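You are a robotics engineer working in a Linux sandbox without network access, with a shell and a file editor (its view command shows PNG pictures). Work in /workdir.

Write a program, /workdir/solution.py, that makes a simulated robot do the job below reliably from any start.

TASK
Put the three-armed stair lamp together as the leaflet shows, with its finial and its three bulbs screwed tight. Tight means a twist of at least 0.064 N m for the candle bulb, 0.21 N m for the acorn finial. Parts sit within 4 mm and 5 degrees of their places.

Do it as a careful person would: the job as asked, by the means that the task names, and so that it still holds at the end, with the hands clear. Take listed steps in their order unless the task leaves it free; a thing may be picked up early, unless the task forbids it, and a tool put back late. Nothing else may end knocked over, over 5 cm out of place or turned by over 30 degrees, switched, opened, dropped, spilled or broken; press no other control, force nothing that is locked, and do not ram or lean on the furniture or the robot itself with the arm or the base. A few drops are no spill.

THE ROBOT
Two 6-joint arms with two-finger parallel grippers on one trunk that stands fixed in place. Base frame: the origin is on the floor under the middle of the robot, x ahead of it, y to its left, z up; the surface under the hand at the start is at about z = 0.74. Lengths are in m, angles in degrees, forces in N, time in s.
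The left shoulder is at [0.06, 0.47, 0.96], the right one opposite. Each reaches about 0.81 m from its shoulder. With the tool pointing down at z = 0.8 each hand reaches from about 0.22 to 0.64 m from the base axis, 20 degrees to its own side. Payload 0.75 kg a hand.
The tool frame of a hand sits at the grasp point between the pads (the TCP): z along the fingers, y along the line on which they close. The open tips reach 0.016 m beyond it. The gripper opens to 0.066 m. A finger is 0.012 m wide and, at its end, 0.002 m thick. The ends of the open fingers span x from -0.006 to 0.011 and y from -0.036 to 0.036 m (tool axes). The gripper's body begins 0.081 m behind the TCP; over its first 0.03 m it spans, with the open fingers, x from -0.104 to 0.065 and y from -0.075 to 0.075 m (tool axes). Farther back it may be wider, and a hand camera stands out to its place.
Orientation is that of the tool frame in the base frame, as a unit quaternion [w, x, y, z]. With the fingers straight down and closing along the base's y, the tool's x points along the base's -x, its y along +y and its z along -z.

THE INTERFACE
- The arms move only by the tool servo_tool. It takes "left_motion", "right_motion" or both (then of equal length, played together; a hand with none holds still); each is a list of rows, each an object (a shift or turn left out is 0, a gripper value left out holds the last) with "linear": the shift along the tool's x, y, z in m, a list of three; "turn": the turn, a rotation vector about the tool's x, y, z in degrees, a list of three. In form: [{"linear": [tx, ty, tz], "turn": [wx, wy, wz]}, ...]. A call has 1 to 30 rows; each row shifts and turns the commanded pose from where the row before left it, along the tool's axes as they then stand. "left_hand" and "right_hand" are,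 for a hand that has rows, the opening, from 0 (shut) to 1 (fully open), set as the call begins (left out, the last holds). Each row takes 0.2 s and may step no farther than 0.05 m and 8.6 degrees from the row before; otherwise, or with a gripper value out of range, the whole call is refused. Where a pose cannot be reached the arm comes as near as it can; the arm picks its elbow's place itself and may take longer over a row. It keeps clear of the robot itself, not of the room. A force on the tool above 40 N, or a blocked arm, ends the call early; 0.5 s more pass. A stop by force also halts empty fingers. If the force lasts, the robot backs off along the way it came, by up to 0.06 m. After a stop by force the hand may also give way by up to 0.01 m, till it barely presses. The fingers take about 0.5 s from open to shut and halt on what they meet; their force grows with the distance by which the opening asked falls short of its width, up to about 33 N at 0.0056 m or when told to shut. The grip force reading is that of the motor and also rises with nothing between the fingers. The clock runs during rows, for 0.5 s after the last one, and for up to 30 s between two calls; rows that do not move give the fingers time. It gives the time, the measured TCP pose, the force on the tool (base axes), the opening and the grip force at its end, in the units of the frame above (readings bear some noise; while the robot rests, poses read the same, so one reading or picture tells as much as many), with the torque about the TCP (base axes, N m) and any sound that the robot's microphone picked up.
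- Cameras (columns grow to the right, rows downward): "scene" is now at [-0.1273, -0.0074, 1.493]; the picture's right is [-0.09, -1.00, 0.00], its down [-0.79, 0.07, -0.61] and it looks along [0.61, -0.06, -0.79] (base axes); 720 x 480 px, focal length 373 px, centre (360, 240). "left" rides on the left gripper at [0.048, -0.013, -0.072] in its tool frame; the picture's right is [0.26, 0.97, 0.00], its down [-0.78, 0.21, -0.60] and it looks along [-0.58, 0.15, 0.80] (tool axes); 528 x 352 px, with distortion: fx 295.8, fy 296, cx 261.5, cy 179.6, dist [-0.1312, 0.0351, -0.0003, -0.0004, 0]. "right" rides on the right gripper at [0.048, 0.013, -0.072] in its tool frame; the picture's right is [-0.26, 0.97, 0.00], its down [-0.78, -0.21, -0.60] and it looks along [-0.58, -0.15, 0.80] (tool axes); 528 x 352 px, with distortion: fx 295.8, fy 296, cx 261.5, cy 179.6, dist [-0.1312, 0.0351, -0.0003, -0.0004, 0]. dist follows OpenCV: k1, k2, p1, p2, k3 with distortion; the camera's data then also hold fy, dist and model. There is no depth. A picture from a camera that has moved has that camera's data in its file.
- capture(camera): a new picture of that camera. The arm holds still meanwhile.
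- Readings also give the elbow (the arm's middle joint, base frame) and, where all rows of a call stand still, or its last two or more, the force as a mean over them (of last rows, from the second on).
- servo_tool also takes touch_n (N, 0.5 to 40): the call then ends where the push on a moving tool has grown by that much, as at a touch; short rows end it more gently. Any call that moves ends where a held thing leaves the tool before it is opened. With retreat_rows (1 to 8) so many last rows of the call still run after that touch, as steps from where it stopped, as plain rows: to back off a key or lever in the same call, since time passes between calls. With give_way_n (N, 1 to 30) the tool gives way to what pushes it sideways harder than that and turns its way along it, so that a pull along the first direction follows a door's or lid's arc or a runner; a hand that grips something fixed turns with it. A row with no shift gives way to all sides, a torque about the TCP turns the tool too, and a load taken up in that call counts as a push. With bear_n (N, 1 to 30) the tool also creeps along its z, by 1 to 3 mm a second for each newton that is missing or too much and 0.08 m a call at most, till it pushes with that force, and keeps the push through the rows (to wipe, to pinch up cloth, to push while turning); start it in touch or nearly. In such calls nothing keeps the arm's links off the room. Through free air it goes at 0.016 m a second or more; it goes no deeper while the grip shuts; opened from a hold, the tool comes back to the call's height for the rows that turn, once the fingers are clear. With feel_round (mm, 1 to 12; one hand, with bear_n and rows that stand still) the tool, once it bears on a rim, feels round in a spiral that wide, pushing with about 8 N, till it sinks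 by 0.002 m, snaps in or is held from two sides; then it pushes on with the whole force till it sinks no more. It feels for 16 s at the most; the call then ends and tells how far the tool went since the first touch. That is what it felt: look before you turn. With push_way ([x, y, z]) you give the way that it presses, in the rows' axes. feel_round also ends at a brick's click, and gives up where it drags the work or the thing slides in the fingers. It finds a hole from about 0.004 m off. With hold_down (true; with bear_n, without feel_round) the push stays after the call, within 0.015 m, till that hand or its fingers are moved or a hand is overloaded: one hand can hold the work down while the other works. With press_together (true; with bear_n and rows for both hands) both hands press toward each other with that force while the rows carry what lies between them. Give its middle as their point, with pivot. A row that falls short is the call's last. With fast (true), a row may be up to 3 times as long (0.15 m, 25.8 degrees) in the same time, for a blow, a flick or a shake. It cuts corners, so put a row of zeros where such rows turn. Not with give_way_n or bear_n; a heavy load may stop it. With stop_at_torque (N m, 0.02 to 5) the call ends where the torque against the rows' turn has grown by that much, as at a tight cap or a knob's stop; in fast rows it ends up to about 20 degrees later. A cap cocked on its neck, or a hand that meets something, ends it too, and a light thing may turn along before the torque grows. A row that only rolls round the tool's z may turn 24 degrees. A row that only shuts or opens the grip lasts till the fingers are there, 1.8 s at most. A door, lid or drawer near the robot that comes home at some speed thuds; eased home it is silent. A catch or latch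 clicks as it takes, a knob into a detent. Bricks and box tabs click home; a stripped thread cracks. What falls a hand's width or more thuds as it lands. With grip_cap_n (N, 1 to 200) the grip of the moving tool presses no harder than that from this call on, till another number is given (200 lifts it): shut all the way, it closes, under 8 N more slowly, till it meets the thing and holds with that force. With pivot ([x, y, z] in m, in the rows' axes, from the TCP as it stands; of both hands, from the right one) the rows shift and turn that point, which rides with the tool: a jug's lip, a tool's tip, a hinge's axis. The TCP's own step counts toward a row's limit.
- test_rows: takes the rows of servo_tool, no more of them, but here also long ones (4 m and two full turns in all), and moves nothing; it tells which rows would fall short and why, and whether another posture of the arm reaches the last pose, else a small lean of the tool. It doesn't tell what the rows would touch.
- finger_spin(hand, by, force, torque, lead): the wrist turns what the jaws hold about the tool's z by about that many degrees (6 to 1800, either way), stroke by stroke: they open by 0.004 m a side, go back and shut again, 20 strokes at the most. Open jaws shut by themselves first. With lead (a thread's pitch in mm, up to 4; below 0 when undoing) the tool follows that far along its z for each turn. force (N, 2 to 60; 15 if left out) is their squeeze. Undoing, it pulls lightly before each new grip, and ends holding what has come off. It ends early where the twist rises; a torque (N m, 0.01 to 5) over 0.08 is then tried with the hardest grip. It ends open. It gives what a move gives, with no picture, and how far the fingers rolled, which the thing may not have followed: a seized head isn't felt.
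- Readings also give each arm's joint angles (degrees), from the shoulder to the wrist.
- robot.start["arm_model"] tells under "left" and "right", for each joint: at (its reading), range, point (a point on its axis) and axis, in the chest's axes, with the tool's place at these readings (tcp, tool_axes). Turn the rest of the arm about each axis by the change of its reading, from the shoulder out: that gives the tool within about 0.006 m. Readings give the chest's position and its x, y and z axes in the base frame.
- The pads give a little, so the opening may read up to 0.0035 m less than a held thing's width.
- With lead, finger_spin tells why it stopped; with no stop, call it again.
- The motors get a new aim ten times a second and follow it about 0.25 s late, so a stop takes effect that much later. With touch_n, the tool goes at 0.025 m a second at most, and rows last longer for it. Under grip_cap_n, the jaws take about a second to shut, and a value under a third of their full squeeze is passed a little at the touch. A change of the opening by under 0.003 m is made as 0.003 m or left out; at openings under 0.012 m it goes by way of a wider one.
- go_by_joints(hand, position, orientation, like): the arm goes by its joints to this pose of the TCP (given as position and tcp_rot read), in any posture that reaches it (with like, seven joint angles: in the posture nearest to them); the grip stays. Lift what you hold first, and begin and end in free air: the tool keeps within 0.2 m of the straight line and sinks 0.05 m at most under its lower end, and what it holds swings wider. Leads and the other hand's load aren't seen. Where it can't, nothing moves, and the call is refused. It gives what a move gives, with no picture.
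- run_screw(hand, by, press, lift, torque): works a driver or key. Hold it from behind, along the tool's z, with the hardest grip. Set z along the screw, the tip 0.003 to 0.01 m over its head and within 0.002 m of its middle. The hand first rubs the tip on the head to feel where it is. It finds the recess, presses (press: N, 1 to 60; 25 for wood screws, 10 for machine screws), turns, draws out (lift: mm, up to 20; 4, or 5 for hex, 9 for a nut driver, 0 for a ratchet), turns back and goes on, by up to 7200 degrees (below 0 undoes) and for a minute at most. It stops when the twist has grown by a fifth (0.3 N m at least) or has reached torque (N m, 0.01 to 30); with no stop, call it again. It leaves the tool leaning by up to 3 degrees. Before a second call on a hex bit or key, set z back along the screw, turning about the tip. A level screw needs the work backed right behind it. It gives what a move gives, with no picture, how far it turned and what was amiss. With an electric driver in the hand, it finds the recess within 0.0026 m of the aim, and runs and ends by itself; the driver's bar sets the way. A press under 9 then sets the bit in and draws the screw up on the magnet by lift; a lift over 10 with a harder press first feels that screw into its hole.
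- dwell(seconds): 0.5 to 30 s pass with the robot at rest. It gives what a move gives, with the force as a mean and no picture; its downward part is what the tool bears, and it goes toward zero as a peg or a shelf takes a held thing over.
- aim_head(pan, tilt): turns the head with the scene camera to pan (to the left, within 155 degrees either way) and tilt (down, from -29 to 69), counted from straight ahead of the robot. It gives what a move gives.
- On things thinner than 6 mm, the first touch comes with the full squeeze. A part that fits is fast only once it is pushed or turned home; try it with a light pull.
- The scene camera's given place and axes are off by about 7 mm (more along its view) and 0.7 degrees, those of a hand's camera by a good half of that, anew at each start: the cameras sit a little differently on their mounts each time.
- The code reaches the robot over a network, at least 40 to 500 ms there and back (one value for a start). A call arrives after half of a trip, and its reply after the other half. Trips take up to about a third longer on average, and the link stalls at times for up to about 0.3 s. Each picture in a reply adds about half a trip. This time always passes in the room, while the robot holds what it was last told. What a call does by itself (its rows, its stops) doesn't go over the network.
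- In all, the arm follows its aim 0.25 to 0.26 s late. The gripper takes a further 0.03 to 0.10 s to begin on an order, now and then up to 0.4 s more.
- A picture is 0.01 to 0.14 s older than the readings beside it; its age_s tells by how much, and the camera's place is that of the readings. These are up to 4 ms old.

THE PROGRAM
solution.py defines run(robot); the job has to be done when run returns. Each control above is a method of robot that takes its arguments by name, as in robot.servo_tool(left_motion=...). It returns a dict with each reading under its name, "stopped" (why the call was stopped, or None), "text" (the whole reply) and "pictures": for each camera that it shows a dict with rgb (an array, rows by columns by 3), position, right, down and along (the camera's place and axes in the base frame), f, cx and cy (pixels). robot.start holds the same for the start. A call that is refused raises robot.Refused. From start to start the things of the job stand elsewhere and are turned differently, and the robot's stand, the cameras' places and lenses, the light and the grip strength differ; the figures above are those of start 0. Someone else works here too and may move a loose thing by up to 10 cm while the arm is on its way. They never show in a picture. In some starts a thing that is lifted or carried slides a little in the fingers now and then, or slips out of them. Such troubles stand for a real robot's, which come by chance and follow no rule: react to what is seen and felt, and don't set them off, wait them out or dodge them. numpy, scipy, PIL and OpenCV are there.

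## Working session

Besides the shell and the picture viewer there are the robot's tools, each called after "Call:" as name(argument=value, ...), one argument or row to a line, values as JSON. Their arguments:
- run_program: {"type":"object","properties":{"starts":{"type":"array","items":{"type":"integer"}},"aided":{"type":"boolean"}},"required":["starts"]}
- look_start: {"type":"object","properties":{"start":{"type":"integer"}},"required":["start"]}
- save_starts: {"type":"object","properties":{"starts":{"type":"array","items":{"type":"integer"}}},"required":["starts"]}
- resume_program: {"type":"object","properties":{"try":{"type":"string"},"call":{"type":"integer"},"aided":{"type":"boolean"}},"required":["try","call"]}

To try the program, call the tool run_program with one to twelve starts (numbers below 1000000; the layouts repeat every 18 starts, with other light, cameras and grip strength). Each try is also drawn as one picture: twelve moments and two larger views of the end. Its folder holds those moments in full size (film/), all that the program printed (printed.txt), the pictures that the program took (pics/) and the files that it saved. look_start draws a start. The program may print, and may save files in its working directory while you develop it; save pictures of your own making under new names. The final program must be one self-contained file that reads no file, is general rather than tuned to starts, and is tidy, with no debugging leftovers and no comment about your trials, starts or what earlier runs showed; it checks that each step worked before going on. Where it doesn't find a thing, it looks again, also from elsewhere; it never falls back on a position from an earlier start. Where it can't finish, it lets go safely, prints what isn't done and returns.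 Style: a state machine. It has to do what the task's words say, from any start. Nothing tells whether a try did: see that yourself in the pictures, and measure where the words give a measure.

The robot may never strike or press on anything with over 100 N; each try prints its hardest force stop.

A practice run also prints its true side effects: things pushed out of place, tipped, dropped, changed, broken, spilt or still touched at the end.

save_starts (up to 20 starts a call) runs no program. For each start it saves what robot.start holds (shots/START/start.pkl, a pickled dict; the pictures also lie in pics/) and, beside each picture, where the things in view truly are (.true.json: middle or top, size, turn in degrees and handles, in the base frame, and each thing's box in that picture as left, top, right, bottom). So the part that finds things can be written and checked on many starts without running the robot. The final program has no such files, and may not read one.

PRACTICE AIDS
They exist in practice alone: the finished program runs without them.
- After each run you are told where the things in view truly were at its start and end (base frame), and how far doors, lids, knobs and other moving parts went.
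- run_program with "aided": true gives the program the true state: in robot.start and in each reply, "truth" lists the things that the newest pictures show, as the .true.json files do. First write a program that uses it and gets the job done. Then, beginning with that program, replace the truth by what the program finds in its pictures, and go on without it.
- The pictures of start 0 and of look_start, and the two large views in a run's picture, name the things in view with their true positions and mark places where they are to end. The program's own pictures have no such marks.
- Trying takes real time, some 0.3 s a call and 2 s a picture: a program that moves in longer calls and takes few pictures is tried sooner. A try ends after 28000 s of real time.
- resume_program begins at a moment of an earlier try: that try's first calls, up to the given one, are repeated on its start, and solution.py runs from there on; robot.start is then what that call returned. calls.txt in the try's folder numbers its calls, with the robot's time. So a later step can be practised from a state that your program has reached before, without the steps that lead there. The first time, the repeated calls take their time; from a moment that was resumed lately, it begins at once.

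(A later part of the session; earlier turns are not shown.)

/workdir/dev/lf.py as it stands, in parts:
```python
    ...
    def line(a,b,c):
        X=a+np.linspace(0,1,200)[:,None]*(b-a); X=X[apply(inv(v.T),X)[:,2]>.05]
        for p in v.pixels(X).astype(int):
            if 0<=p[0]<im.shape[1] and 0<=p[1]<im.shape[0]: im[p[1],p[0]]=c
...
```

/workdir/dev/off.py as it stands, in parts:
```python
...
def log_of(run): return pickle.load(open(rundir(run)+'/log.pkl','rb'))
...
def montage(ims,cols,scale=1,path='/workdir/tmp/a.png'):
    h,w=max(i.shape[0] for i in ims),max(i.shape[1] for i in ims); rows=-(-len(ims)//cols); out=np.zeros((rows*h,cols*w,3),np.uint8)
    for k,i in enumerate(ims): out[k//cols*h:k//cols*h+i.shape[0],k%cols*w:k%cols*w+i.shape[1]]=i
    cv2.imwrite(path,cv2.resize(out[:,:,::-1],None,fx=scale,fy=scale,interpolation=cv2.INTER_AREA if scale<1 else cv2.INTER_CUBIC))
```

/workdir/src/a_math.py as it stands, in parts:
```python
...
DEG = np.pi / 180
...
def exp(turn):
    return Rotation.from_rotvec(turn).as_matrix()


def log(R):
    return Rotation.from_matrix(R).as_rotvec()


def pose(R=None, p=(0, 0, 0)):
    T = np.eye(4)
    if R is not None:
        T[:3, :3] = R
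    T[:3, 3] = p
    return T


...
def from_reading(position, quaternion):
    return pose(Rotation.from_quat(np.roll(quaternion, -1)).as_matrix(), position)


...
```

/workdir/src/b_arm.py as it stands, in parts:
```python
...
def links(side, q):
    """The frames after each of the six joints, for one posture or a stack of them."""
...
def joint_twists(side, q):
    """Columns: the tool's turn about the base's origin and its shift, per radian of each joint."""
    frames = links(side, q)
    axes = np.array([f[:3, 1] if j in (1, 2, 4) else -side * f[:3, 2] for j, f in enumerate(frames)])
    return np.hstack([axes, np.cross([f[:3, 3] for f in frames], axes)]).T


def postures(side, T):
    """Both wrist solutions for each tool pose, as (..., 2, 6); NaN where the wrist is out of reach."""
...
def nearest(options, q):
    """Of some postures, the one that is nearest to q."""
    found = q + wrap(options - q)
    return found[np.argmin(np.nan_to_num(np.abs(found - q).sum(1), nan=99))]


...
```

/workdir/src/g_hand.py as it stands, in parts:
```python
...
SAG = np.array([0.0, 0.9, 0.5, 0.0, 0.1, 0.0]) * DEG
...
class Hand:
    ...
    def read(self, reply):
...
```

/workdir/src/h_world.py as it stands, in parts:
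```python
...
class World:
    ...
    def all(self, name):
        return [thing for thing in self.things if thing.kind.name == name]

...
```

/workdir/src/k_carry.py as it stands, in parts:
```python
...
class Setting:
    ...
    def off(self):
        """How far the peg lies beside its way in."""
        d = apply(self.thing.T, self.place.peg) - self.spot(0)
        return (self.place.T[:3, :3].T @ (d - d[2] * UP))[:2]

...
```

```bash
cd /workdir && python3 dev/brief.py 022_start68 | cut -c1-210 | head -90; cat dev/lg.py; cat dev/rec.py; cat exp/main.py
```

```text
== 022_start68 834
53 site [320. 50.] cost 18.45 False ['bulb']
53 bulb 12 l p82 y0 c0.61 ->None(274,366) c0.42 relT  lean 86/86
80 site [320. 50.] cost 12.95 False []
80 foot 3 r p30 y45 c0.3 relT  lean 0/0
105 site [322.67 48.66] cost 9.27 True []
105 arm 8 l p20 y180 c0.18 ->foot(280,149) c2.39 !!176 the arm does not find its way in ->foot(279,148) c3.33 !!239 the arm does not find its way in ->None(490,425) c0.32 relF  lean 0/41
263 site [322.66 47.87] cost 9.19 True []
263 arm 7 l p25 y180 c1.05 ->foot(258,-40) c1.55 relT [-0.94 -0.78 10.97] lean 1/2
299 arm 7 r p10 y180 c0.35 push [1.5 2.98 1.61]
321 arm 8 l p25 y180 c5.55 ->foot(279,147) c4.89 relT [-1.66 2.67 10.52] lean 0/2
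370 arm 8 l p15 y180 c1.22 push [3.25 -3.21 1.37]
386 arm 9 l p-52 y75 c0.24 ->None(462,22) c0.14 relT  lean 56/57
415 arm 9 l p20 y180 c5.36 !!426 the left hand has run into something
429 arm 9 l p20 y180 c5.81 ->foot(432,36) c4.55 relT [-3.55 -0.55 9.19] lean 3/2
463 arm 9 l p20 y180 c0.98 !!468 the arm is not where it was
474 arm 9 l p15 y180 c0.95 push [0.36 0.54 1.29]
489 cover 10 l p0 y330 c0.0 ->foot(324,48) c0.55 relT [0.8 0.55 1.01] lean 1/0
530 column 14 l p0 y0 c0.0 ->foot(324,48) c0.0 relT [-0.47 0.38 1.91] lean 1/0
569 finial 15 r p-98 y180 c0.76 ->None(422,-67) c0.51 relT  lean 89/90
605 finial 15 r p75 y0 c0.27 !!617 the right hand was stopped: stopped in row 6 (right hand): the
623 finial 15 r p90 y0 c0.59 ->None(435,-61) c0.72 relT  lean 92/93
650 finial 15 r p-68 y180 c1.2 ->foot(325,48) c2.52 !!721 the finial does not find its way in ->foot(327,55) c2.01 !!781 the finial does not find its way in ->None(434,-62) c2.56 relT  lean 93/93
800 finial 15 r p75 y0 c1.31 ->foot(326,51) c3.2 relT [-6.93 -0.97 14.07] lean 3/? !!831 the finial does not sit in its place
# lg.py RUN [from [to]] [-f] [-c]: prints notes ; -f fits too ; -c calls too
import sys,pickle,glob,numpy as np
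np.set_printoptions(precision=2,suppress=True,linewidth=220)
a=[x for x in sys.argv[1:] if not x.startswith('-')]
d=glob.glob(f'/workdir/runs/*{a[0]}')[-1]; L=pickle.load(open(d+'/log.pkl','rb'))
lo=int(a[1]) if len(a)>1 else 0; hi=int(a[2]) if len(a)>2 else 10**6
out=[]
S=np.array([np.pi/180]*3+[1e-3]*3)
for n in L['notes']:
    if not lo<=n[1]<=hi: continue
    if n[0]=='say': out.append((n[1],1,f'{n[1]} {n[2]}'))
    elif n[0]=='fit' and '-f' in sys.argv: out.append((n[1],1,f'{n[1]}   fit {n[3]}#{n[2]} s{n[4]:.2f} n{n[5]} {np.round(n[6]/S,1)} sig {np.round(n[7]/S,1)}'))
if '-c' in sys.argv:
    for i,(name,kw,r) in enumerate(L['calls']):
        if not lo<=i+1<=hi: continue
        if isinstance(r,str): s='REFUSED '+r
        elif name=='capture': s=kw['camera']
        else:
            h=kw.get('hand') or ('left' if 'left_motion' in kw else 'right')
            rows=kw.get(h+'_motion',[])
            s=f"{h} rows{len(rows)} {({k:v for k,v in kw.items() if 'motion' not in k and k not in('hand','position','orientation','like')})} t{r['time']:.0f} p{np.array(r[h+'_position'])*1e3} F{np.array(r[h+'_contact_force'])} M{np.array(r[h+'_moment'])} w{r[h+'_grip_width']*1e3:.1f} g{r[h+'_finger_force']:.0f} {r['stopped'] or ''}"
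            if name not in('servo_tool','go_by_joints','dwell','aim_head') or 'sound' in r['text'] or '-t' in sys.argv: s+=' | '+r['text'].split('\n')[0][:400]
        out.append((i+1,0,f'{i+1} > {name} {s}'))
for o in sorted(out,key=lambda o:o[:2]): print(o[2])


# ---- development recorder
import pickle as _pickle


class Recorder:
    def __init__(self, robot):
        self._robot, self.start, self.Refused, self.calls = robot, robot.start, robot.Refused, []

    def __getattr__(self, name):
        def call(**kw):
            try:
                reply = getattr(self._robot, name)(**kw)
            except self.Refused as error:
                self.calls.append((name, kw, str(error)))
                raise
            kept = dict(reply)
            if kept.get('pictures'):
                kept['pictures'] = {c: {**p, 'rgb': None} for c, p in kept['pictures'].items()}
            self.calls.append((name, kw, kept))
            return reply
        return call

    def save(self, **more):
        _pickle.dump(dict(start=self.start, calls=self.calls, **more), open('log.pkl', 'wb'))


_choose = Assembly.choose_job


def choose_job(self):
    if not any(t.doubtful or not t.known for t in self.parts):
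        checkpoint(self, self.world)
    return _choose(self)


Assembly.choose_job = choose_job
Assembly.MOST_SETBACKS = 8


def main(robot):
    job = restore(robot) if RESUME else Assembly(robot)
    job.run(job.choose_job if RESUME else job.get_ready)


def run(robot):
    dev_run(robot, main)
```

```bash
cd /workdir && cat dev/dbg.py 2>/dev/null | head -70; ls dev exp; cat build.sh; python3 dev/lg.py 022_start68 118 180 -c | cut -c1-230
```

```text
dev:
G.json
aid.py
base0.py
bot0.py
boxfit.py
brief.py
c1.py
c2.py
c3.pkl
c3.py
c4.py
c5.py
c6.py
cal.py
cams.pkl
cams_004_start0.pkl
cams_005_start0.pkl
cams_005_start18.pkl
col0.py
det0.py
det1.py
det2.py
e1.py
e2.py
e3.py
geo.py
k1.py
kin.py
lf.py
lg.py
mock.py
mont.py
off.py
ov.py
rec.py
resume.sh
sub.py
tq.py
virt.py
virtall.sh
x1a.py
x1b.py
x1c.py
x1d.py

exp:
aided.py
main.py
x1.py
x2.py
x3.py
x4.py
x5.py
x6.py
x7.py
x8.py
#!/bin/bash
# build.sh [main.py]: development build; without argument the final program (dev-only lines dropped)
cd /workdir
if [ -n "$1" ]; then cat src/*.py dev/rec.py dev/aid.py "$@" > solution.py; else cat src/*.py | grep -vE '^\s*(say|note_fit|self\.say)\(' > solution.py; fi
python3 -m py_compile solution.py && rm -rf __pycache__
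118 > servo_tool left rows3 {} t211 p[571.8 413.  782.5] F[ 3.6 -0.7 -1.5] M[ 0.01  0.02 -0.03] w37.2 g0 
118 settled [ 0.17 -0.03 -0.91  0.91 -0.65  1.54]
119 > servo_tool left rows7 {'left_hand': 0.0, 'grip_cap_n': 200} t214 p[571.5 413.  783. ] F[ 4.3 -0.6  0. ] M[-0.02  0.01  0.06] w15.2 g33 
119 grip 15.2 15.6
120 > servo_tool left rows7 {} t216 p[568.3 412.8 819.1] F[ 0.6  0.4 -3.2] M[-0.04 -0.12 -0.01] w15.2 g33 
121 > capture left
121 in hand [-0.   -0.03 -0.    0.15 -0.04  2.8 ] sag [ 0.06  1.68  0.69 -0.09  0.24 -0.04]
121 STATE set_down
121 put arm on foot [279.5  148.51 857.3 ] cost 2.39 [ 55.11  20.58 107.13   8.17  31.95 -18.16]
122 > go_by_joints left rows0 {} t218 p[479.1 206.9 942.6] F[-0.3  0.2 -3.4] M[-0.09 -0.06  0.05] w15.2 g33 
123 > go_by_joints left rows0 {} t220 p[315.9  73.7 943.4] F[ 0.9 -3.3 -1.1] M[-0.05  0.02  0.03] w15.2 g33 
124 > go_by_joints left rows0 {} t221 p[316.5  77.1 884.3] F[-0.1 -0.8  0.1] M[-0.03 -0.03  0.02] w15.2 g33 
125 > capture left
125   seen [-0.27 -2.25 49.19] virtual [-0.44 -1.86 49.96] tilt [-0.1   0.35  0.18] F [-0.1 -0.8  0.1] e 0.2
126 > servo_tool left rows5 {} t224 p[310.9  75.8 866.8] F[-2.1  3.1 -1. ] M[-0.11 -0.05 -0.05] w15.2 g33 
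127 > capture left
127   seen [ 4.92 -2.32 31.81] virtual [ 4.84 -2.26 32.03] tilt [-8.77 -9.02 -0.4 ] F [-2.1  3.1 -1. ] e 0.7
128 > servo_tool left rows3 {} t226 p[313.2  74.5 863. ] F[-2.1  3.5  0.1] M[-0.08  0.02  0.05] w15.2 g33 
129 > servo_tool left rows3 {} t227 p[313.2  73.  861.5] F[ 0.3 -0.9 -0.3] M[-0.02 -0.01 -0.03] w15.2 g33 
130 > servo_tool left rows3 {} t229 p[312.4  74.9 858.3] F[-0.7 -1.2  0. ] M[-0.04 -0.01  0.05] w15.2 g33 
130   hover [ 3.07 -3.09 23.48] virtual [ 3.07 -3.09 23.48] tilt [-8.77 -8.59 -0.26] F [-0.7 -1.2  0. ] e 0.5
131 > servo_tool left rows5 {} t230 p[312.4  74.1 855.1] F[-0.8  1.3  4.2] M[ 0.01 -0.06 -0.01] w15.2 g33 
131   pressed [ 2.11 -2.75 20.23] virtual [ 3.   -2.97 16.8 ] tilt [-8.92 -8.19 -0.33] F [-0.8  1.3  4.2] e 1.1
132 > servo_tool left rows6 {} t232 p[312.3  71.8 854.5] F[-4.  10.2  7.2] M[-0.57 -0.16  0.01] w15.2 g33 
132   pressed [ 0.34 -1.87 19.67] virtual [-2.38  2.4  15.8 ] tilt [-8.87 -8.8   0.46] F [-4.  10.2  7.2] e 1.7
133 > servo_tool left rows19 {} t237 p[316.6  76.7 856.4] F[-3.2  6.6 12.4] M[ 0.28  0.16 -0.05] w15.2 g33 
133   straightened [-1.06 -1.46 22.1 ] virtual [ 0.17  0.06 10.72] tilt [-0.35  0.63  0.13] F [-3.2  6.6 12.4] e 2.8
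134 > servo_tool left rows3 {} t238 p[316.3  76.7 856.5] F[ 1.1 -0.1  0.9] M[-0.12 -0.04 -0.03] w15.2 g32 
135 > servo_tool left rows5 {} t240 p[314.1  78.8 866.5] F[-0.2  0.2 -3.5] M[-0.12 -0.04 -0.01] w15.2 g33 
136 > capture left
136   seen [ 2.78 -0.61 31.76] virtual [ 2.61 -0.71 31.88] tilt [-0.59 -0.49 -0.09] F [-0.2  0.2 -3.5] e 0.9
137 > servo_tool left rows4 {} t243 p[313.1  74.9 872. ] F[-1.4  3.3 -1.4] M[-0.11 -0.01 -0.1 ] w15.2 g33 
138 > capture left
138   seen [ 2.33 -2.79 36.82] virtual [ 1.9  -2.82 37.17] tilt [-7.19 -6.66  0.02] F [-1.4  3.3 -1.4] e 0.8
139 > servo_tool left rows3 {} t245 p[313.3  73.6 870.6] F[ 0.3 -1.3  0.5] M[-0.04  0.    0.03] w15.2 g33 
140 > servo_tool left rows4 {} t247 p[313.1  76.4 867.7] F[ 0.7 -1.3  0.3] M[-0.03  0.02  0.03] w15.2 g33 
141 > servo_tool left rows3 {} t248 p[313.3  76.5 865.5] F[0.3 0.  0.1] M[-0.01  0.03 -0.03] w15.2 g33 
142 > servo_tool left rows3 {} t250 p[313.1  76.5 862.2] F[-0.3 -0.6 -0.5] M[-0.06  0.02 -0.03] w15.2 g32 
143 > servo_tool left rows3 {} t251 p[313.   76.7 859.3] F[ 0.6 -0.3  0.4] M[-0.04  0.   -0.03] w15.2 g33 
143   hover [ 3.11 -3.24 24.41] virtual [ 3.11 -3.25 24.41] tilt [-7.27 -5.98  0.01] F [ 0.6 -0.3  0.4] e 0.2
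144 > servo_tool left rows6 {} t253 p[312.9  75.1 855.1] F[-1.5  1.8  7.1] M[ 0.03  0.03 -0.04] w15.2 g32 
144   pressed [ 1.53 -2.37 20.2 ] virtual [ 3.01 -3.   16.8 ] tilt [-7.34 -5.51 -0.08] F [-1.5  1.8  7.1] e 1.8
145 > servo_tool left rows6 {} t255 p[312.6  72.8 854.7] F[-3.9  9.2  8.6] M[ 0.03 -0.08 -0.08] w15.2 g33 
145   pressed [-0.05 -1.42 19.76] virtual [-2.38  2.4  15.8 ] tilt [-7.56 -6.31  0.08] F [-3.9  9.2  8.6] e 1.8
146 > servo_tool left rows19 {} t260 p[316.9  76.7 856.3] F[-3.4  7.6 14.5] M[ 0.34  0.1  -0.08] w15.2 g33 
146   straightened [-1.29 -1.62 21.93] virtual [ 0.13  0.03 10.77] tilt [-0.41  0.89 -0.24] F [-3.4  7.6 14.5] e 3.3
147 > servo_tool left rows3 {} t261 p[316.7  76.8 856.3] F[-0.1  0.7  1.6] M[-0.1   0.   -0.02] w15.2 g32 
148 > servo_tool left rows5 {} t263 p[313.9  79.3 865.2] F[ 1.  -0.1 -3.7] M[-0.1  -0.05 -0.02] w15.2 g32 
149 > capture left
149   seen [ 3.11 -0.53 30.74] virtual [ 2.94 -0.31 30.65] tilt [-0.51  0.05 -0.59] F [ 1.  -0.1 -3.7] e 0.9
150 > servo_tool left rows5 {} t266 p[312.7  73.6 872.2] F[-1.7  2.3 -1. ] M[-0.13 -0.06 -0.01] w15.2 g33 
151 > capture left
151   seen [ 1.88 -3.1  37.39] virtual [ 1.71 -3.   37.42] tilt [-8.87 -8.37  0.15] F [-1.7  2.3 -1. ] e 0.6
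152 > servo_tool left rows3 {} t268 p[313.   72.6 870.9] F[-0.4 -0.5 -0.3] M[-0.02  0.03  0.01] w15.2 g33 
153 > servo_tool left rows3 {} t269 p[311.6  74.9 867.7] F[ 0.2 -1.3 -1. ] M[-0.05 -0.04 -0.01] w15.2 g33 
154 > servo_tool left rows3 {} t271 p[312.5  74.7 865.9] F[-0.3 -1.  -0.7] M[-0.02  0.01  0.06] w15.2 g33 
155 > servo_tool left rows3 {} t272 p[313.   74.6 862.7] F[-0.4 -0.8  0.5] M[-0.01  0.    0.01] w15.2 g33 
156 > servo_tool left rows3 {} t273 p[312.6  75.8 859.9] F[ 0.6 -0.3  0. ] M[-0.05  0.01 -0.01] w15.2 g33 
157 > servo_tool left rows3 {} t275 p[311.7  75.9 859. ] F[ 0.8 -0.3  0.1] M[-0.01  0.01  0.01] w15.2 g34 
157   hover [ 3.79 -2.82 24.14] virtual [ 3.77 -2.83 24.14] tilt [-8.96 -7.68  0.14] F [ 0.8 -0.3  0.1] e 0.2
158 > servo_tool left rows5 {} t277 p[312.3  74.4 854.6] F[-2.2  1.4  5.7] M[ 0.03 -0.02  0.1 ] w15.2 g33 
158   pressed [ 2.05 -2.64 19.72] virtual [ 3.  -3.  16.8] tilt [-8.9  -7.47  0.1 ] F [-2.2  1.4  5.7] e 1.4
159 > servo_tool left rows6 {} t279 p[312.   71.9 854. ] F[-4.7  9.   9.2] M[-0.3  -0.2  -0.04] w15.2 g33 
159   pressed [ 0.14 -1.54 19.13] virtual [-2.39  2.39 15.81] tilt [-9.14 -8.07  0.38] F [-4.7  9.   9.2] e 2.1
160 > servo_tool left rows19 {} t283 p[317.2  76.2 856. ] F[-2.5  6.3 13.4] M[ 0.12  0.09 -0.13] w15.2 g33 
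160   straightened [-1.67 -1.57 21.68] virtual [ 0.14  0.03 10.79] tilt [-0.14  0.67 -0.28] F [-2.5  6.3 13.4] e 3.2
161 > servo_tool left rows3 {} t285 p[317.   76.3 856.2] F[-0.5  0.6  1.1] M[-0.14 -0.1   0.01] w15.2 g33 
162 > servo_tool left rows5 {} t286 p[315.1  77.7 864.6] F[ 0.   0.  -3.8] M[-0.13 -0.09 -0.01] w15.2 g33 
163 > capture left
163   seen [ 1.81 -0.63 30.02] virtual [ 1.32 -0.52 29.97] tilt [ 0.15 -0.48 -0.66] F [ 0.   0.  -3.8] e 1.0
164 > servo_tool left rows4 {} t289 p[313.6  74.4 872.9] F[-1.9  1.5  0.2] M[-0.05  0.03 -0.01] w15.2 g33 
165 > capture left
165   seen [ 1.15 -3.13 38.19] virtual [ 1.42 -3.1  38.28] tilt [-7.14 -6.41  0.33] F [-1.9  1.5  0.2] e 0.4
166 > servo_tool left rows2 {} t291 p[313.5  74.3 867.1] F[-0.6  1.4  0.7] M[-0.13  0.    0.02] w15.2 g33 
167 > servo_tool left rows3 {} t292 p[313.4  74.4 865.9] F[-0.4 -1.   0.2] M[ 0.01 -0.01  0.07] w15.2 g33 
168 > servo_tool left rows3 {} t294 p[313.   75.6 862.6] F[ 0.  -0.6 -0.3] M[-0.01 -0.02  0.05] w15.2 g33 
169 > servo_tool left rows3 {} t295 p[313.6  75.7 859.6] F[-0.3 -0.4 -0.2] M[ 0.   -0.03  0.02] w15.2 g33 
170 > servo_tool left rows3 {} t296 p[313.6  76.1 858. ] F[ 0.1  0.  -0.8] M[-0.03  0.01 -0.05] w15.2 g33 
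170   hover [ 3.33 -3.56 23.22] virtual [ 3.31 -3.57 23.22] tilt [-7.29 -7.01 -0.4 ] F [ 0.1  0.  -0.8] e 0.2
171 > servo_tool left rows5 {} t298 p[313.6  75.3 854.9] F[-1.1  2.1  6.8] M[ 0.   -0.03 -0.01] w15.2 g33 
171   pressed [ 2.41 -3.19 20.07] virtual [ 2.99 -3.   16.8 ] tilt [-7.35 -6.69 -0.39] F [-1.1  2.1  6.8] e 1.7
172 > servo_tool left rows6 {} t300 p[313.1  72.  854.4] F[-2.3  7.   6.4] M[ 0.05 -0.08 -0.08] w15.2 g33 
172   pressed [-0.1  -1.61 19.6 ] virtual [-2.41  2.4  15.8 ] tilt [-7.59 -7.29 -0.23] F [-2.3  7.   6.4] e 1.3
173 > servo_tool left rows19 {} t305 p[317.1  76.5 856.2] F[-3.   6.3 11.7] M[ 0.22  0.15 -0.14] w15.2 g33 
173   straightened [-1.39 -1.55 22.01] virtual [ 0.05  0.03 10.78] tilt [-0.21  1.07 -0.21] F [-3.   6.3 11.7] e 2.7
174 > servo_tool left rows3 {} t306 p[316.9  76.6 856.3] F[-0.7  1.   1.4] M[-0.09  0.02 -0.01] w15.2 g33 
175 > servo_tool left rows5 {} t308 p[314.6  79.9 866.3] F[-0.2  0.2 -3.9] M[-0.1  -0.08 -0.03] w15.2 g34 
176 > capture left
176   seen [ 3.45 -1.32 31.97] virtual [ 3.15 -1.13 32.08] tilt [-0.5   0.42 -0.35] F [-0.2  0.2 -3.9] e 1.0
176 TROUBLE the arm does not find its way in
176 STATE recover
177 > dwell right rows0 {'seconds': 0.5} t310 p[ 317.2 -447.6 1062.5] F[-1.   0.1 -0.1] M[-0.02  0.01 -0.01] w29.6 g0 
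177 STATE put_aside
178 > servo_tool left rows6 {} t312 p[314.7  78.6 887. ] F[ 1.2 -0.9 -2.9] M[-0.1  -0.06  0.  ] w15.2 g33 
179 > servo_tool left rows6 {} t314 p[314.3  77.6 907.1] F[ 0.2  0.1 -2.7] M[-0.13 -0.05 -0.02] w15.2 g33 
180 > servo_tool left rows6 {} t317 p[313.5  76.2 926.6] F[ 0.2  0.  -2.8] M[-0.1  -0.03  0.01] w15.2 g33 
```

```bash
cd /workdir && cat dev/tq.py dev/off.py dev/aid.py dev/e3.py; cat src/b_arm.py
```

```text
import sys,pickle,glob
for f in sorted(glob.glob('/workdir/src/[a-b]_*.py')): exec(open(f).read())
np.set_printoptions(precision=2,suppress=True,linewidth=200)
def tq(r,h):
    side=1 if h=='left' else -1; q=np.delete(r[h+'_joint angles'],2)*DEG; F=np.array(r[h+'_contact_force']); M=np.array(r[h+'_moment']); p=np.array(r[h+'_position'])
    return joint_twists(side,q).T@np.r_[M+np.cross(p,F),F]
if __name__=='__main__':
  A=[]
  for d in glob.glob('/workdir/runs/01[2-4]*'):
    L=pickle.load(open(d+'/log.pkl','rb'))
    for name,kw,r in L['calls']:
        if name=='go_by_joints' and not isinstance(r,str): A.append(tq(r,kw['hand']))
  A=np.array(A); print(len(A)); print(np.percentile(A,[0,1,10,50,90,99,100],axis=0))
  L=pickle.load(open('/workdir/runs/014_start26/log.pkl','rb'))
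  for i,(name,kw,r) in enumerate(L['calls']):
    if name=='servo_tool' and 110<i: print(i+1,tq(r,'left'))
# exec this: offline access to the sources and to checkpoints.  job=load('016_start39',170)
import glob,pickle,io,sys,types,time
exec(''.join(open(f).read() for f in sorted(glob.glob('/workdir/src/*.py'))))
np.set_printoptions(precision=2,suppress=True,linewidth=200)
def say(*a): print(*[np.round(w,2) if isinstance(w,(float,np.ndarray)) else w for w in a])
def note_fit(*a): pass
def truth_near(*a): return ''
Setting.say=lambda *a: None
KINDS=catalogue(); FINGERS=Shape(finger_solids())
def rundir(run): return glob.glob(f'/workdir/runs/*{run}')[-1]
def log_of(run): return pickle.load(open(rundir(run)+'/log.pkl','rb'))
def load(run,call):
    class U(pickle.Unpickler):
        def persistent_load(self,k): return None if k[0]=='robot' else FINGERS if k[0]=='fingers' else KINDS[k[1]] if k[0]=='kind' else KINDS[k[1]].shape
        def find_class(self,module,name): return globals()[name] if name in globals() and not module.startswith(('numpy','builtins')) else super().find_class(module,name)
    return U(open(f'{rundir(run)}/ckpt_{call}.pkl','rb')).load()

NAMES = {'lamp foot': 'foot', 'lamp arm': 'arm', 'fluted shade': 'shade', 'hub cover': 'cover', 'turned column': 'column',
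         'candle bulb': 'bulb', 'acorn finial': 'finial', 'bulb holder': 'bulb holder', 'arm holder': 'arm holder',
         'leaflet': 'leaflet'}


def pic_files(run):
    import os
    d=rundir(run); L=log_of(run)
    return dict(zip([i+1 for i,c in enumerate(L['calls']) if c[0]=='capture'],[f for f in sorted(glob.glob(d+'/pics/*.png'),key=lambda f:int(os.path.basename(f).split('_')[0])) if not os.path.basename(f).startswith('000')]))

_W={}
def scene_at(run,call):
    """(world, view, truth) as believed at a look of a run; hands are posed roughly"""
    import copy
    L=log_of(run); n=next(n for n in L['notes'] if n[0]=='look' and n[1]==call); files=pic_files(run)
    class R: start=L['start']; Refused=Exception
    global catalogue
    catalogue=lambda: KINDS
    if run not in _W: _W[run]=World(R)
    w=_W[run]
    def view_of(n):
        cam=n[2]; p=dict(L['calls'][n[1]-1][2]['pictures'][cam]); p['rgb']=cv2.imread(files[n[1]])[:,:,::-1]
        c=table_colour(p['rgb']); v=View(p,n[3],np.array([137.,150,124]) if c is None else c); return v
    if w.table_sides is None: w.find_table(view_of(next(n for n in L['notes'] if n[0]=='look')))
    r=next(c[2] for c in L['calls'][:call][::-1] if c[0]!='capture' and not isinstance(c[2],str))
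    for h,(T,o,off) in zip(w.hands,n[5]):
        h.read(r); h.offset.value=off.copy(); h.play.value*=0; h.base.local=np.eye(4); h.base.local=T@inv(h.T)
    v=view_of(n); v.camera=w.eye if n[2]=='scene' else w.hands[n[2]=='right'].camera
    v.camera.local=inv(v.camera.parent.T)@v.T
    w.belief.P*=0
    for t in w.things: t.known=False; t.put(np.eye(4))
    for i,name,T,o in n[4]: w.things[i].known=True; w.things[i].put(T)
    v.camera.loosen(0.3,2,v.T)
    w.mask_robot(v)
    return w,v,L['calls'][call-1][2].get('truth',[])

def draw(v,shape,T,im,col):
    for x,y in Contour(v,shape,T,(),spacing=3).found: im[int(y+.5),int(x+.5)]=col

def montage(ims,cols,scale=1,path='/workdir/tmp/a.png'):
    h,w=max(i.shape[0] for i in ims),max(i.shape[1] for i in ims); rows=-(-len(ims)//cols); out=np.zeros((rows*h,cols*w,3),np.uint8)
    for k,i in enumerate(ims): out[k//cols*h:k//cols*h+i.shape[0],k%cols*w:k%cols*w+i.shape[1]]=i
    cv2.imwrite(path,cv2.resize(out[:,:,::-1],None,fx=scale,fy=scale,interpolation=cv2.INTER_AREA if scale<1 else cv2.INTER_CUBIC))


# ---- development aids
NAMES = {'lamp foot': 'foot', 'lamp arm': 'arm', 'fluted shade': 'shade', 'hub cover': 'cover', 'turned column': 'column',
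         'candle bulb': 'bulb', 'acorn finial': 'finial', 'bulb holder': 'bulb holder', 'arm holder': 'arm holder',
         'leaflet': 'leaflet'}
NOTES = []


def say(*words):
    NOTES.append(('say', len(REC.calls), ' '.join(str(np.round(w, 2)) if isinstance(w, (float, np.ndarray)) else str(w) for w in words)))


def note_fit(self, view, thing, fit):
    if fit is not None:
        J = thing.against(view.camera)
        c = adjoint(inv(thing.level_frame) @ thing.T)
        NOTES.append(('fit', len(REC.calls), self.things.index(thing), thing.kind.name, fit.support, fit.edges, c @ fit.step,
                      np.sqrt(np.diag(c @ J @ self.belief.P @ J.T @ c.T)), inv(view.T) @ fit.T))


_look = World.look


def _look_noted(self, hand=None, first=()):
    view = _look(self, hand, first)
    NOTES.append(('look', len(REC.calls), hand.name if hand else 'scene', view.T.copy(),
                  [(i, t.kind.name, t.T.copy(), view.outcome.get(t, '-')) for i, t in enumerate(self.things) if t.known],
                  [(h.T.copy(), h.opening, h.offset.value.copy()) for h in self.hands]))
    return view


World.look = _look_noted


def dev_run(robot, main):
    global REC
    import traceback
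    np.set_printoptions(precision=2, suppress=True, linewidth=200)
    REC = Recorder(robot)
    try:
        main(REC)
    except Exception:
        say(traceback.format_exc())
        print(traceback.format_exc().splitlines()[-1][:200])
    finally:
        REC.save(notes=NOTES)


def _fake_module():
    import sys, types
    m = types.ModuleType(__name__); m.__dict__.update(globals()); sys.modules[__name__] = m


def checkpoint(obj, w):
    import pickle, io
    _fake_module()
    names = {id(w.robot): ('robot', ''), id(w.open_fingers): ('fingers', '')}
    for k, kind in w.kinds.items():
        names[id(kind)], names[id(kind.shape)] = ('kind', k), ('shape', k)
    class P(pickle.Pickler):
        def persistent_id(self, o): return names.get(id(o))
    with open(f'ckpt_{len(REC.calls) + RESUMED_AT}.pkl', 'wb') as f:
        P(f).dump(obj)


RESUMED_AT, RESUME = 0, None


def restore(robot):
    import pickle, io, base64, zlib
    _fake_module()
    kinds, fingers = catalogue(), Shape(finger_solids())
    class U(pickle.Unpickler):
        def persistent_load(self, k):
            return robot if k[0] == 'robot' else fingers if k[0] == 'fingers' else kinds[k[1]] if k[0] == 'kind' else kinds[k[1]].shape
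        def find_class(self, module, name):
            return globals()[name] if name in globals() and not module.startswith(('numpy', 'builtins')) else super().find_class(module, name)
    return U(io.BytesIO(zlib.decompress(base64.b64decode(RESUME)))).load()


def truth_near(thing):
    t = next((c[2]['truth'] for c in REC.calls[::-1] if c[0] == 'capture' and 'truth' in c[2]), [])
    return [(x['centre'], x['yaw'], x['tilt'], x['foot_top_z']) for x in t if NAMES.get(x['name']) == thing.kind.name and norm(x['centre'] - thing.middle) < .04]


def force(hand):
    return next(np.array(c[2][hand.name + '_contact_force']) for c in REC.calls[::-1] if c[0] != 'capture')


def _setting_say(self, what):
    say(' ', what, np.r_[self.off, self.height] / MM, 'virtual', (self.place.T[:3, :3].T @ (apply(self.hand.frames(self.hand.rest)[-1], self.peg) - self.spot(0))) / MM,
        'tilt', log(self.spin.T @ (inv(self.place.T) @ self.thing.T)[:3, :3]) / DEG, 'F', force(self.hand), 'e', round(self.hand.effort, 1))


Setting.say = _setting_say
# e3.py RUN a b: believed vs true pose of the held arm relative to the foot, at each hand look
exec(open('/workdir/dev/off.py').read())
run,a,b=sys.argv[1],int(sys.argv[2]),int(sys.argv[3])
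L=log_of(run); sh=KINDS['arm'].shape; c=(sh.point.min(0)+sh.point.max(0))/2
for n in L['notes']:
    if a<=n[1]<=b and n[0]=='look' and n[2]!='scene':
        tr=L['calls'][n[1]-1][2].get('truth',[]); hT=n[5][n[2]=='right'][0]
        i,name,T,o=min((x for x in n[4] if x[1]=='arm'),key=lambda x:norm(apply(x[2],(-.088,0,-.035))-hT[:3,3]))
        t=[x for x in tr if x['name']=='lamp arm' and norm(x['centre']-apply(T,c))<.04]
        F=[x for x in n[4] if x[1]=='foot'][0][2]; tf=[x for x in tr if x['name']=='lamp foot']
        if not (t and tf): continue
        t,tf=t[0],tf[0]; R=rz(heading(T[:3,0]))[:3,:3]
        e=R.T@((apply(T,c)-apply(F,(0,0,.094)))-(np.array(t['centre'])-tf['centre']))/MM
        print(n[1],'rel err',e.round(1),'arm yaw err %.1f'%(wrap(heading(T[:3,0])-t['yaw']*DEG)/DEG),'foot yaw err %.1f'%((heading(F[:3,0])/DEG-tf['yaw']-30)%120-60),'tilt %.1f/%d'%(lean(T)/DEG,t['tilt']),'foot lean %.1f'%(lean(F)/DEG),[(x[3],round(x[4],2),x[5]) for x in L['notes'] if x[0]=='fit' and x[1]==n[1] and (x[2]==i or x[3]=='foot')])


# ---------------------------------------------------------------- the arms' kinematics

UPPER_ARM, ELBOW_OFFSET, FOREARM, WRIST_TO_TCP = 0.3, 0.05955, 0.3, 0.1998
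JOINT_LOW = np.array([-168, -98, 22, -165, -99, -168]) * DEG
JOINT_HIGH = np.array([168, 66, 172, 165, 120, 168]) * DEG
FULL_OPENING = 0.066
TOOL_DOWN = ry(np.pi)


def shoulder(side):
    return np.array([0.06, 0.47 * side, 0.96])


def links(side, q):
    """The frames after each of the six joints, for one posture or a stack of them."""
    frame, frames = shift(*shoulder(side)), []
    for step in (rz(-side * q[..., 0]), ry(q[..., 1]), shift(ELBOW_OFFSET, 0, UPPER_ARM) @ ry(q[..., 2]),
                 shift(z=FOREARM) @ rz(-side * q[..., 3]), ry(q[..., 4]),
                 rz(-side * q[..., 5]) @ shift(z=WRIST_TO_TCP)):
        frame = frame @ step
        frames.append(frame)
    return frames


def joint_twists(side, q):
    """Columns: the tool's turn about the base's origin and its shift, per radian of each joint."""
    frames = links(side, q)
    axes = np.array([f[:3, 1] if j in (1, 2, 4) else -side * f[:3, 2] for j, f in enumerate(frames)])
    return np.hstack([axes, np.cross([f[:3, 3] for f in frames], axes)]).T


def postures(side, T):
    """Both wrist solutions for each tool pose, as (..., 2, 6); NaN where the wrist is out of reach."""
    d = T[..., :3, 3] - WRIST_TO_TCP * T[..., :3, 2] - shoulder(side)
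    span, upper = np.linalg.norm(d, axis=-1), np.hypot(UPPER_ARM, ELBOW_OFFSET)
    azimuth, slope = np.arctan2(d[..., 1], d[..., 0]), np.arccos(d[..., 2] / span)
    with np.errstate(invalid='ignore'):
        above = np.arccos((upper ** 2 + span ** 2 - FOREARM ** 2) / (2 * upper * span))
        below = np.arccos((FOREARM ** 2 + span ** 2 - upper ** 2) / (2 * FOREARM * span))
    lift = slope - above - np.arctan2(ELBOW_OFFSET, UPPER_ARM)
    M = inv(rz(azimuth) @ ry(slope + below)) @ T
    roll, twirl = np.arctan2(M[..., 1, 2], M[..., 0, 2]), np.arctan2(M[..., 2, 1], -M[..., 2, 0])
    bend = np.arccos(np.clip(M[..., 2, 2], -1, 1))
    return np.stack([np.stack([-side * azimuth, lift, slope + below - lift, wrap(flip - side * roll),
                               sign * bend, wrap(flip - side * twirl)], -1)
                     for flip, sign in ((0, 1), (np.pi, -1))], -2)


def nearest(options, q):
    """Of some postures, the one that is nearest to q."""
    found = q + wrap(options - q)
    return found[np.argmin(np.nan_to_num(np.abs(found - q).sum(1), nan=99))]


def within_limits(q):
    return np.all((q > JOINT_LOW) & (q < JOINT_HIGH), -1)


def tool_facing(yaw, pitch=0.0, roll=0.0):
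    """Tool orientation with its camera looking toward yaw and its fingers swung up that way by pitch."""
    return rz(yaw) @ ry(-np.asarray(pitch)) @ TOOL_DOWN @ rz(roll)
```

```bash
cd /workdir && cat > dev/stiff.py <<'E'
# joint stiffness from logs: change of torque vs change of (aim - q) between neighbouring servo calls
exec(open('/workdir/dev/off.py').read())
def tq(r,h):
    side=1 if h=='left' else -1; q=np.delete(r[h+'_joint angles'],2)*DEG; F=np.array(r[h+'_contact_force']); M=np.array(r[h+'_moment']); p=np.array(r[h+'_position'])
    return joint_twists(side,q).T@np.r_[M+np.cross(p,F),F]
def trace(run):
    L=log_of(run); aim={}; out=[]
    for i,(name,kw,r) in enumerate(L['calls']):
        if name not in('go_by_joints','servo_tool') or isinstance(r,str): continue
        h=kw.get('hand') or ('left' if 'left_motion' in kw else 'right'); side=1 if h=='left' else -1
        q=np.delete(r[h+'_joint angles'],2)*DEG
        q=nearest(postures(side,from_reading(r[h+'_position'],r[h+'_tcp_rot'])),q)
        if name=='go_by_joints': aim[h]=np.delete(kw['like'],2)*DEG
        elif h in aim and aim[h] is not None:
            T=links(side,aim[h])[-1]
            for row in kw[h+'_motion']: T=T@pose(exp(np.array(row.get('turn',[0,0,0]))*DEG),row['linear'])
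            aim[h]=nearest(postures(side,T),q)
        if r['stopped']: aim[h]=None
        if aim.get(h) is not None: out.append((i+1,h,name,aim[h].copy(),q,tq(r,h)))
    return out
if __name__=='__main__':
  for run in sys.argv[1:]:
    t=trace(run); X=[];Y=[]
    for a,b in zip(t,t[1:]):
        if a[1]==b[1] and b[2]=='servo_tool' and np.abs(a[4]-b[4]).max()<3*DEG: X.append((b[4]-b[3])-(a[4]-a[3])); Y.append(b[5]-a[5])
    X=np.array(X)/DEG;Y=np.array(Y); ok=np.isfinite(X).all(1); X,Y=X[ok],Y[ok]
    k=(X*Y).sum(0)/(X*X).sum(0); k2=(Y*Y).sum(0)/(X*Y).sum(0)
    print(run,len(X),'K Nm/deg',k,k2,'res',(Y-X*k).std(0),'rms X',X.std(0))
E
python3 dev/stiff.py 022_start68 022_start69 022_start59 022_start60 022_start62
```

```text
022_start68 365 K Nm/deg [ 1.2   1.61  1.65  0.13 -0.02  0.07] [   3.28    5.75    2.73    5.66 -203.36    0.35] res [0.52 1.27 0.67 0.2  0.58 0.05] rms X [0.33 0.49 0.51 0.23 0.29 0.35]
022_start69 183 K Nm/deg [0.77 1.27 1.26 0.15 0.57 0.06] [2.3  4.9  2.88 4.48 7.02 0.42] res [0.37 1.   0.69 0.16 0.59 0.04] rms X [0.34 0.47 0.48 0.2  0.31 0.29]
022_start59 274 K Nm/deg [0.7  1.43 1.56 0.23 0.61 0.06] [2.99 6.16 3.71 5.16 5.18 0.39] res [0.41 1.09 0.73 0.18 0.51 0.04] rms X [0.32 0.42 0.4  0.17 0.3  0.29]
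022_start60 196 K Nm/deg [0.67 1.75 1.59 0.26 0.53 0.09] [2.79 6.35 3.11 3.94 6.16 0.29] res [0.38 1.11 0.74 0.18 0.52 0.04] rms X [0.32 0.39 0.48 0.18 0.3  0.31]
022_start62 278 K Nm/deg [0.52 1.4  1.62 0.18 0.58 0.07] [3.39 5.89 3.22 5.8  9.06 0.39] res [0.38 1.06 0.68 0.19 0.55 0.04] rms X [0.31 0.42 0.43 0.19 0.25 0.3 ]
```

```bash
cd /workdir && cat > tmp/s2.py <<'E'
__name__='x'
exec(open('/workdir/dev/stiff.py').read())
ims=[]
for j in range(6):
    im=np.full((400,400,3),255,np.uint8)
    sx=[2,3,3,2,2,2][j]; sy=[5,8,6,1.5,3,.5][j]
    cv2.line(im,(200,0),(200,400),(200,200,200)); cv2.line(im,(0,200),(400,200),(200,200,200))
    for run,col in zip(['022_start68','022_start69','022_start59','022_start60','022_start62'],[(255,0,0),(0,160,0),(0,0,255),(200,0,200),(0,0,0)]):
        t=trace(run) if j==0 else T_[run]
        if j==0: T_=globals().get('T_',{}); T_[run]=t
        for a in t:
            x=(a[4][j]-a[3][j]-SAG[j])/DEG; y=a[5][j]
            if np.isfinite(x): cv2.circle(im,(int(200+x/sx*200),int(200-y/sy*200)),1,col,-1)
    cv2.putText(im,f'J{j+1} x+-{sx} y+-{sy}',(5,15),0,.5,(0,0,0))
    ims.append(im)
montage(ims,3)
E
rm -f tmp/a.png; python3 tmp/s2.py
```

```text
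(no output)
```

View /workdir/tmp/a.png

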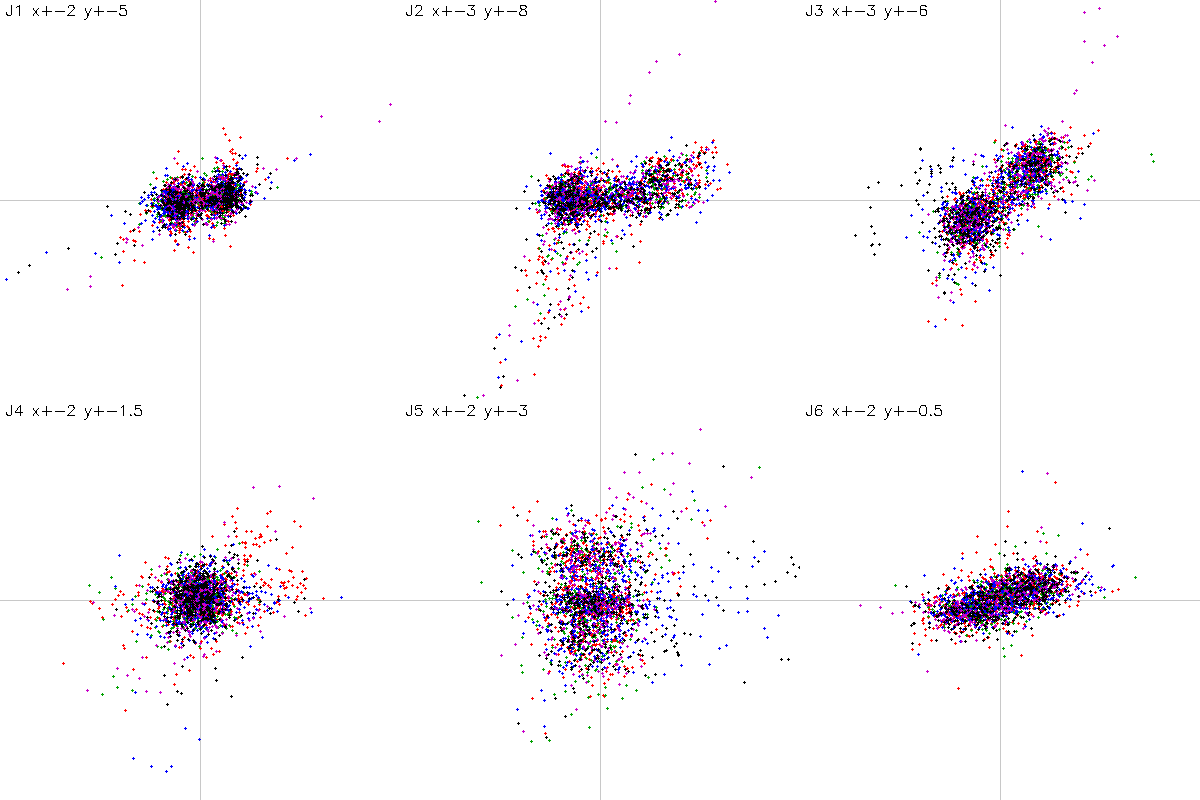

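```bash
cd /workdir && cat > tmp/s3.py <<'E'
__name__='x'
exec(open('/workdir/dev/stiff.py').read())
import os
runs=[os.path.basename(d) for d in sorted(glob.glob('/workdir/runs/0*')) if os.path.basename(d)[:3] in('018','021','022','016') and os.path.exists(d+'/log.pkl')]
X=[];Y=[];A=[];B=[]
for run in runs:
    t=trace(run)
    for a,b in zip(t,t[1:]):
        if a[1]==b[1] and b[2]=='servo_tool' and np.abs(a[4]-b[4])[:5].max()<12*DEG: X.append(((b[4]-b[3])-(a[4]-a[3]))/DEG); Y.append(b[5]-a[5]); A.append(a[5]);B.append(b[5])
X,Y,A,B=map(np.array,(X,Y,A,B)); ims=[]
lim=[.8,1.5,1.8,.35,1.4,.1]
for j in range(6):
    im=np.full((400,400,3),255,np.uint8)
    sx=[2,2,2,2,2,2][j]; sy=[5,10,8,1.5,3,.5][j]
    cv2.line(im,(200,0),(200,400),(200,200,200)); cv2.line(im,(0,200),(400,200),(200,200,200))
    ok=np.isfinite(X[:,j])&(np.maximum(abs(A[:,j]),abs(B[:,j]))>lim[j])
    both=ok&(A[:,j]*B[:,j]>0)&(np.minimum(abs(A[:,j]),abs(B[:,j]))>.6*lim[j])
    for x,y,b in zip(X[ok,j],Y[ok,j],both[ok]): cv2.circle(im,(int(200+x/sx*200),int(200-y/sy*200)),2,(255,0,0) if b else (0,0,0),-1)
    cv2.putText(im,f'J{j+1} x+-{sx} y+-{sy}',(5,15),0,.5,(0,0,0)); ims.append(im)
    for s in(ok,both): x,y=X[s,j],Y[s,j]; print(j+1,s.sum(),(x@y/(x@x)).round(2),(y@y/(x@y)).round(2),end=' | ')
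    print()
montage(ims,3)
E
rm -f tmp/a.png; python3 tmp/s3.py
```

```text
1 745 1.14 1.97 | 1 312 0.88 1.7 | 
2 1100 2.4 4.18 | 2 342 1.32 6.51 | 
3 597 2.6 3.5 | 3 257 1.0 6.37 | 
4 521 0.63 2.26 | 4 219 0.2 1.92 | 
5 320 1.69 3.72 | 5 136 0.55 3.67 | 
6 306 0.17 0.54 | 6 112 0.11 0.54 | 
```

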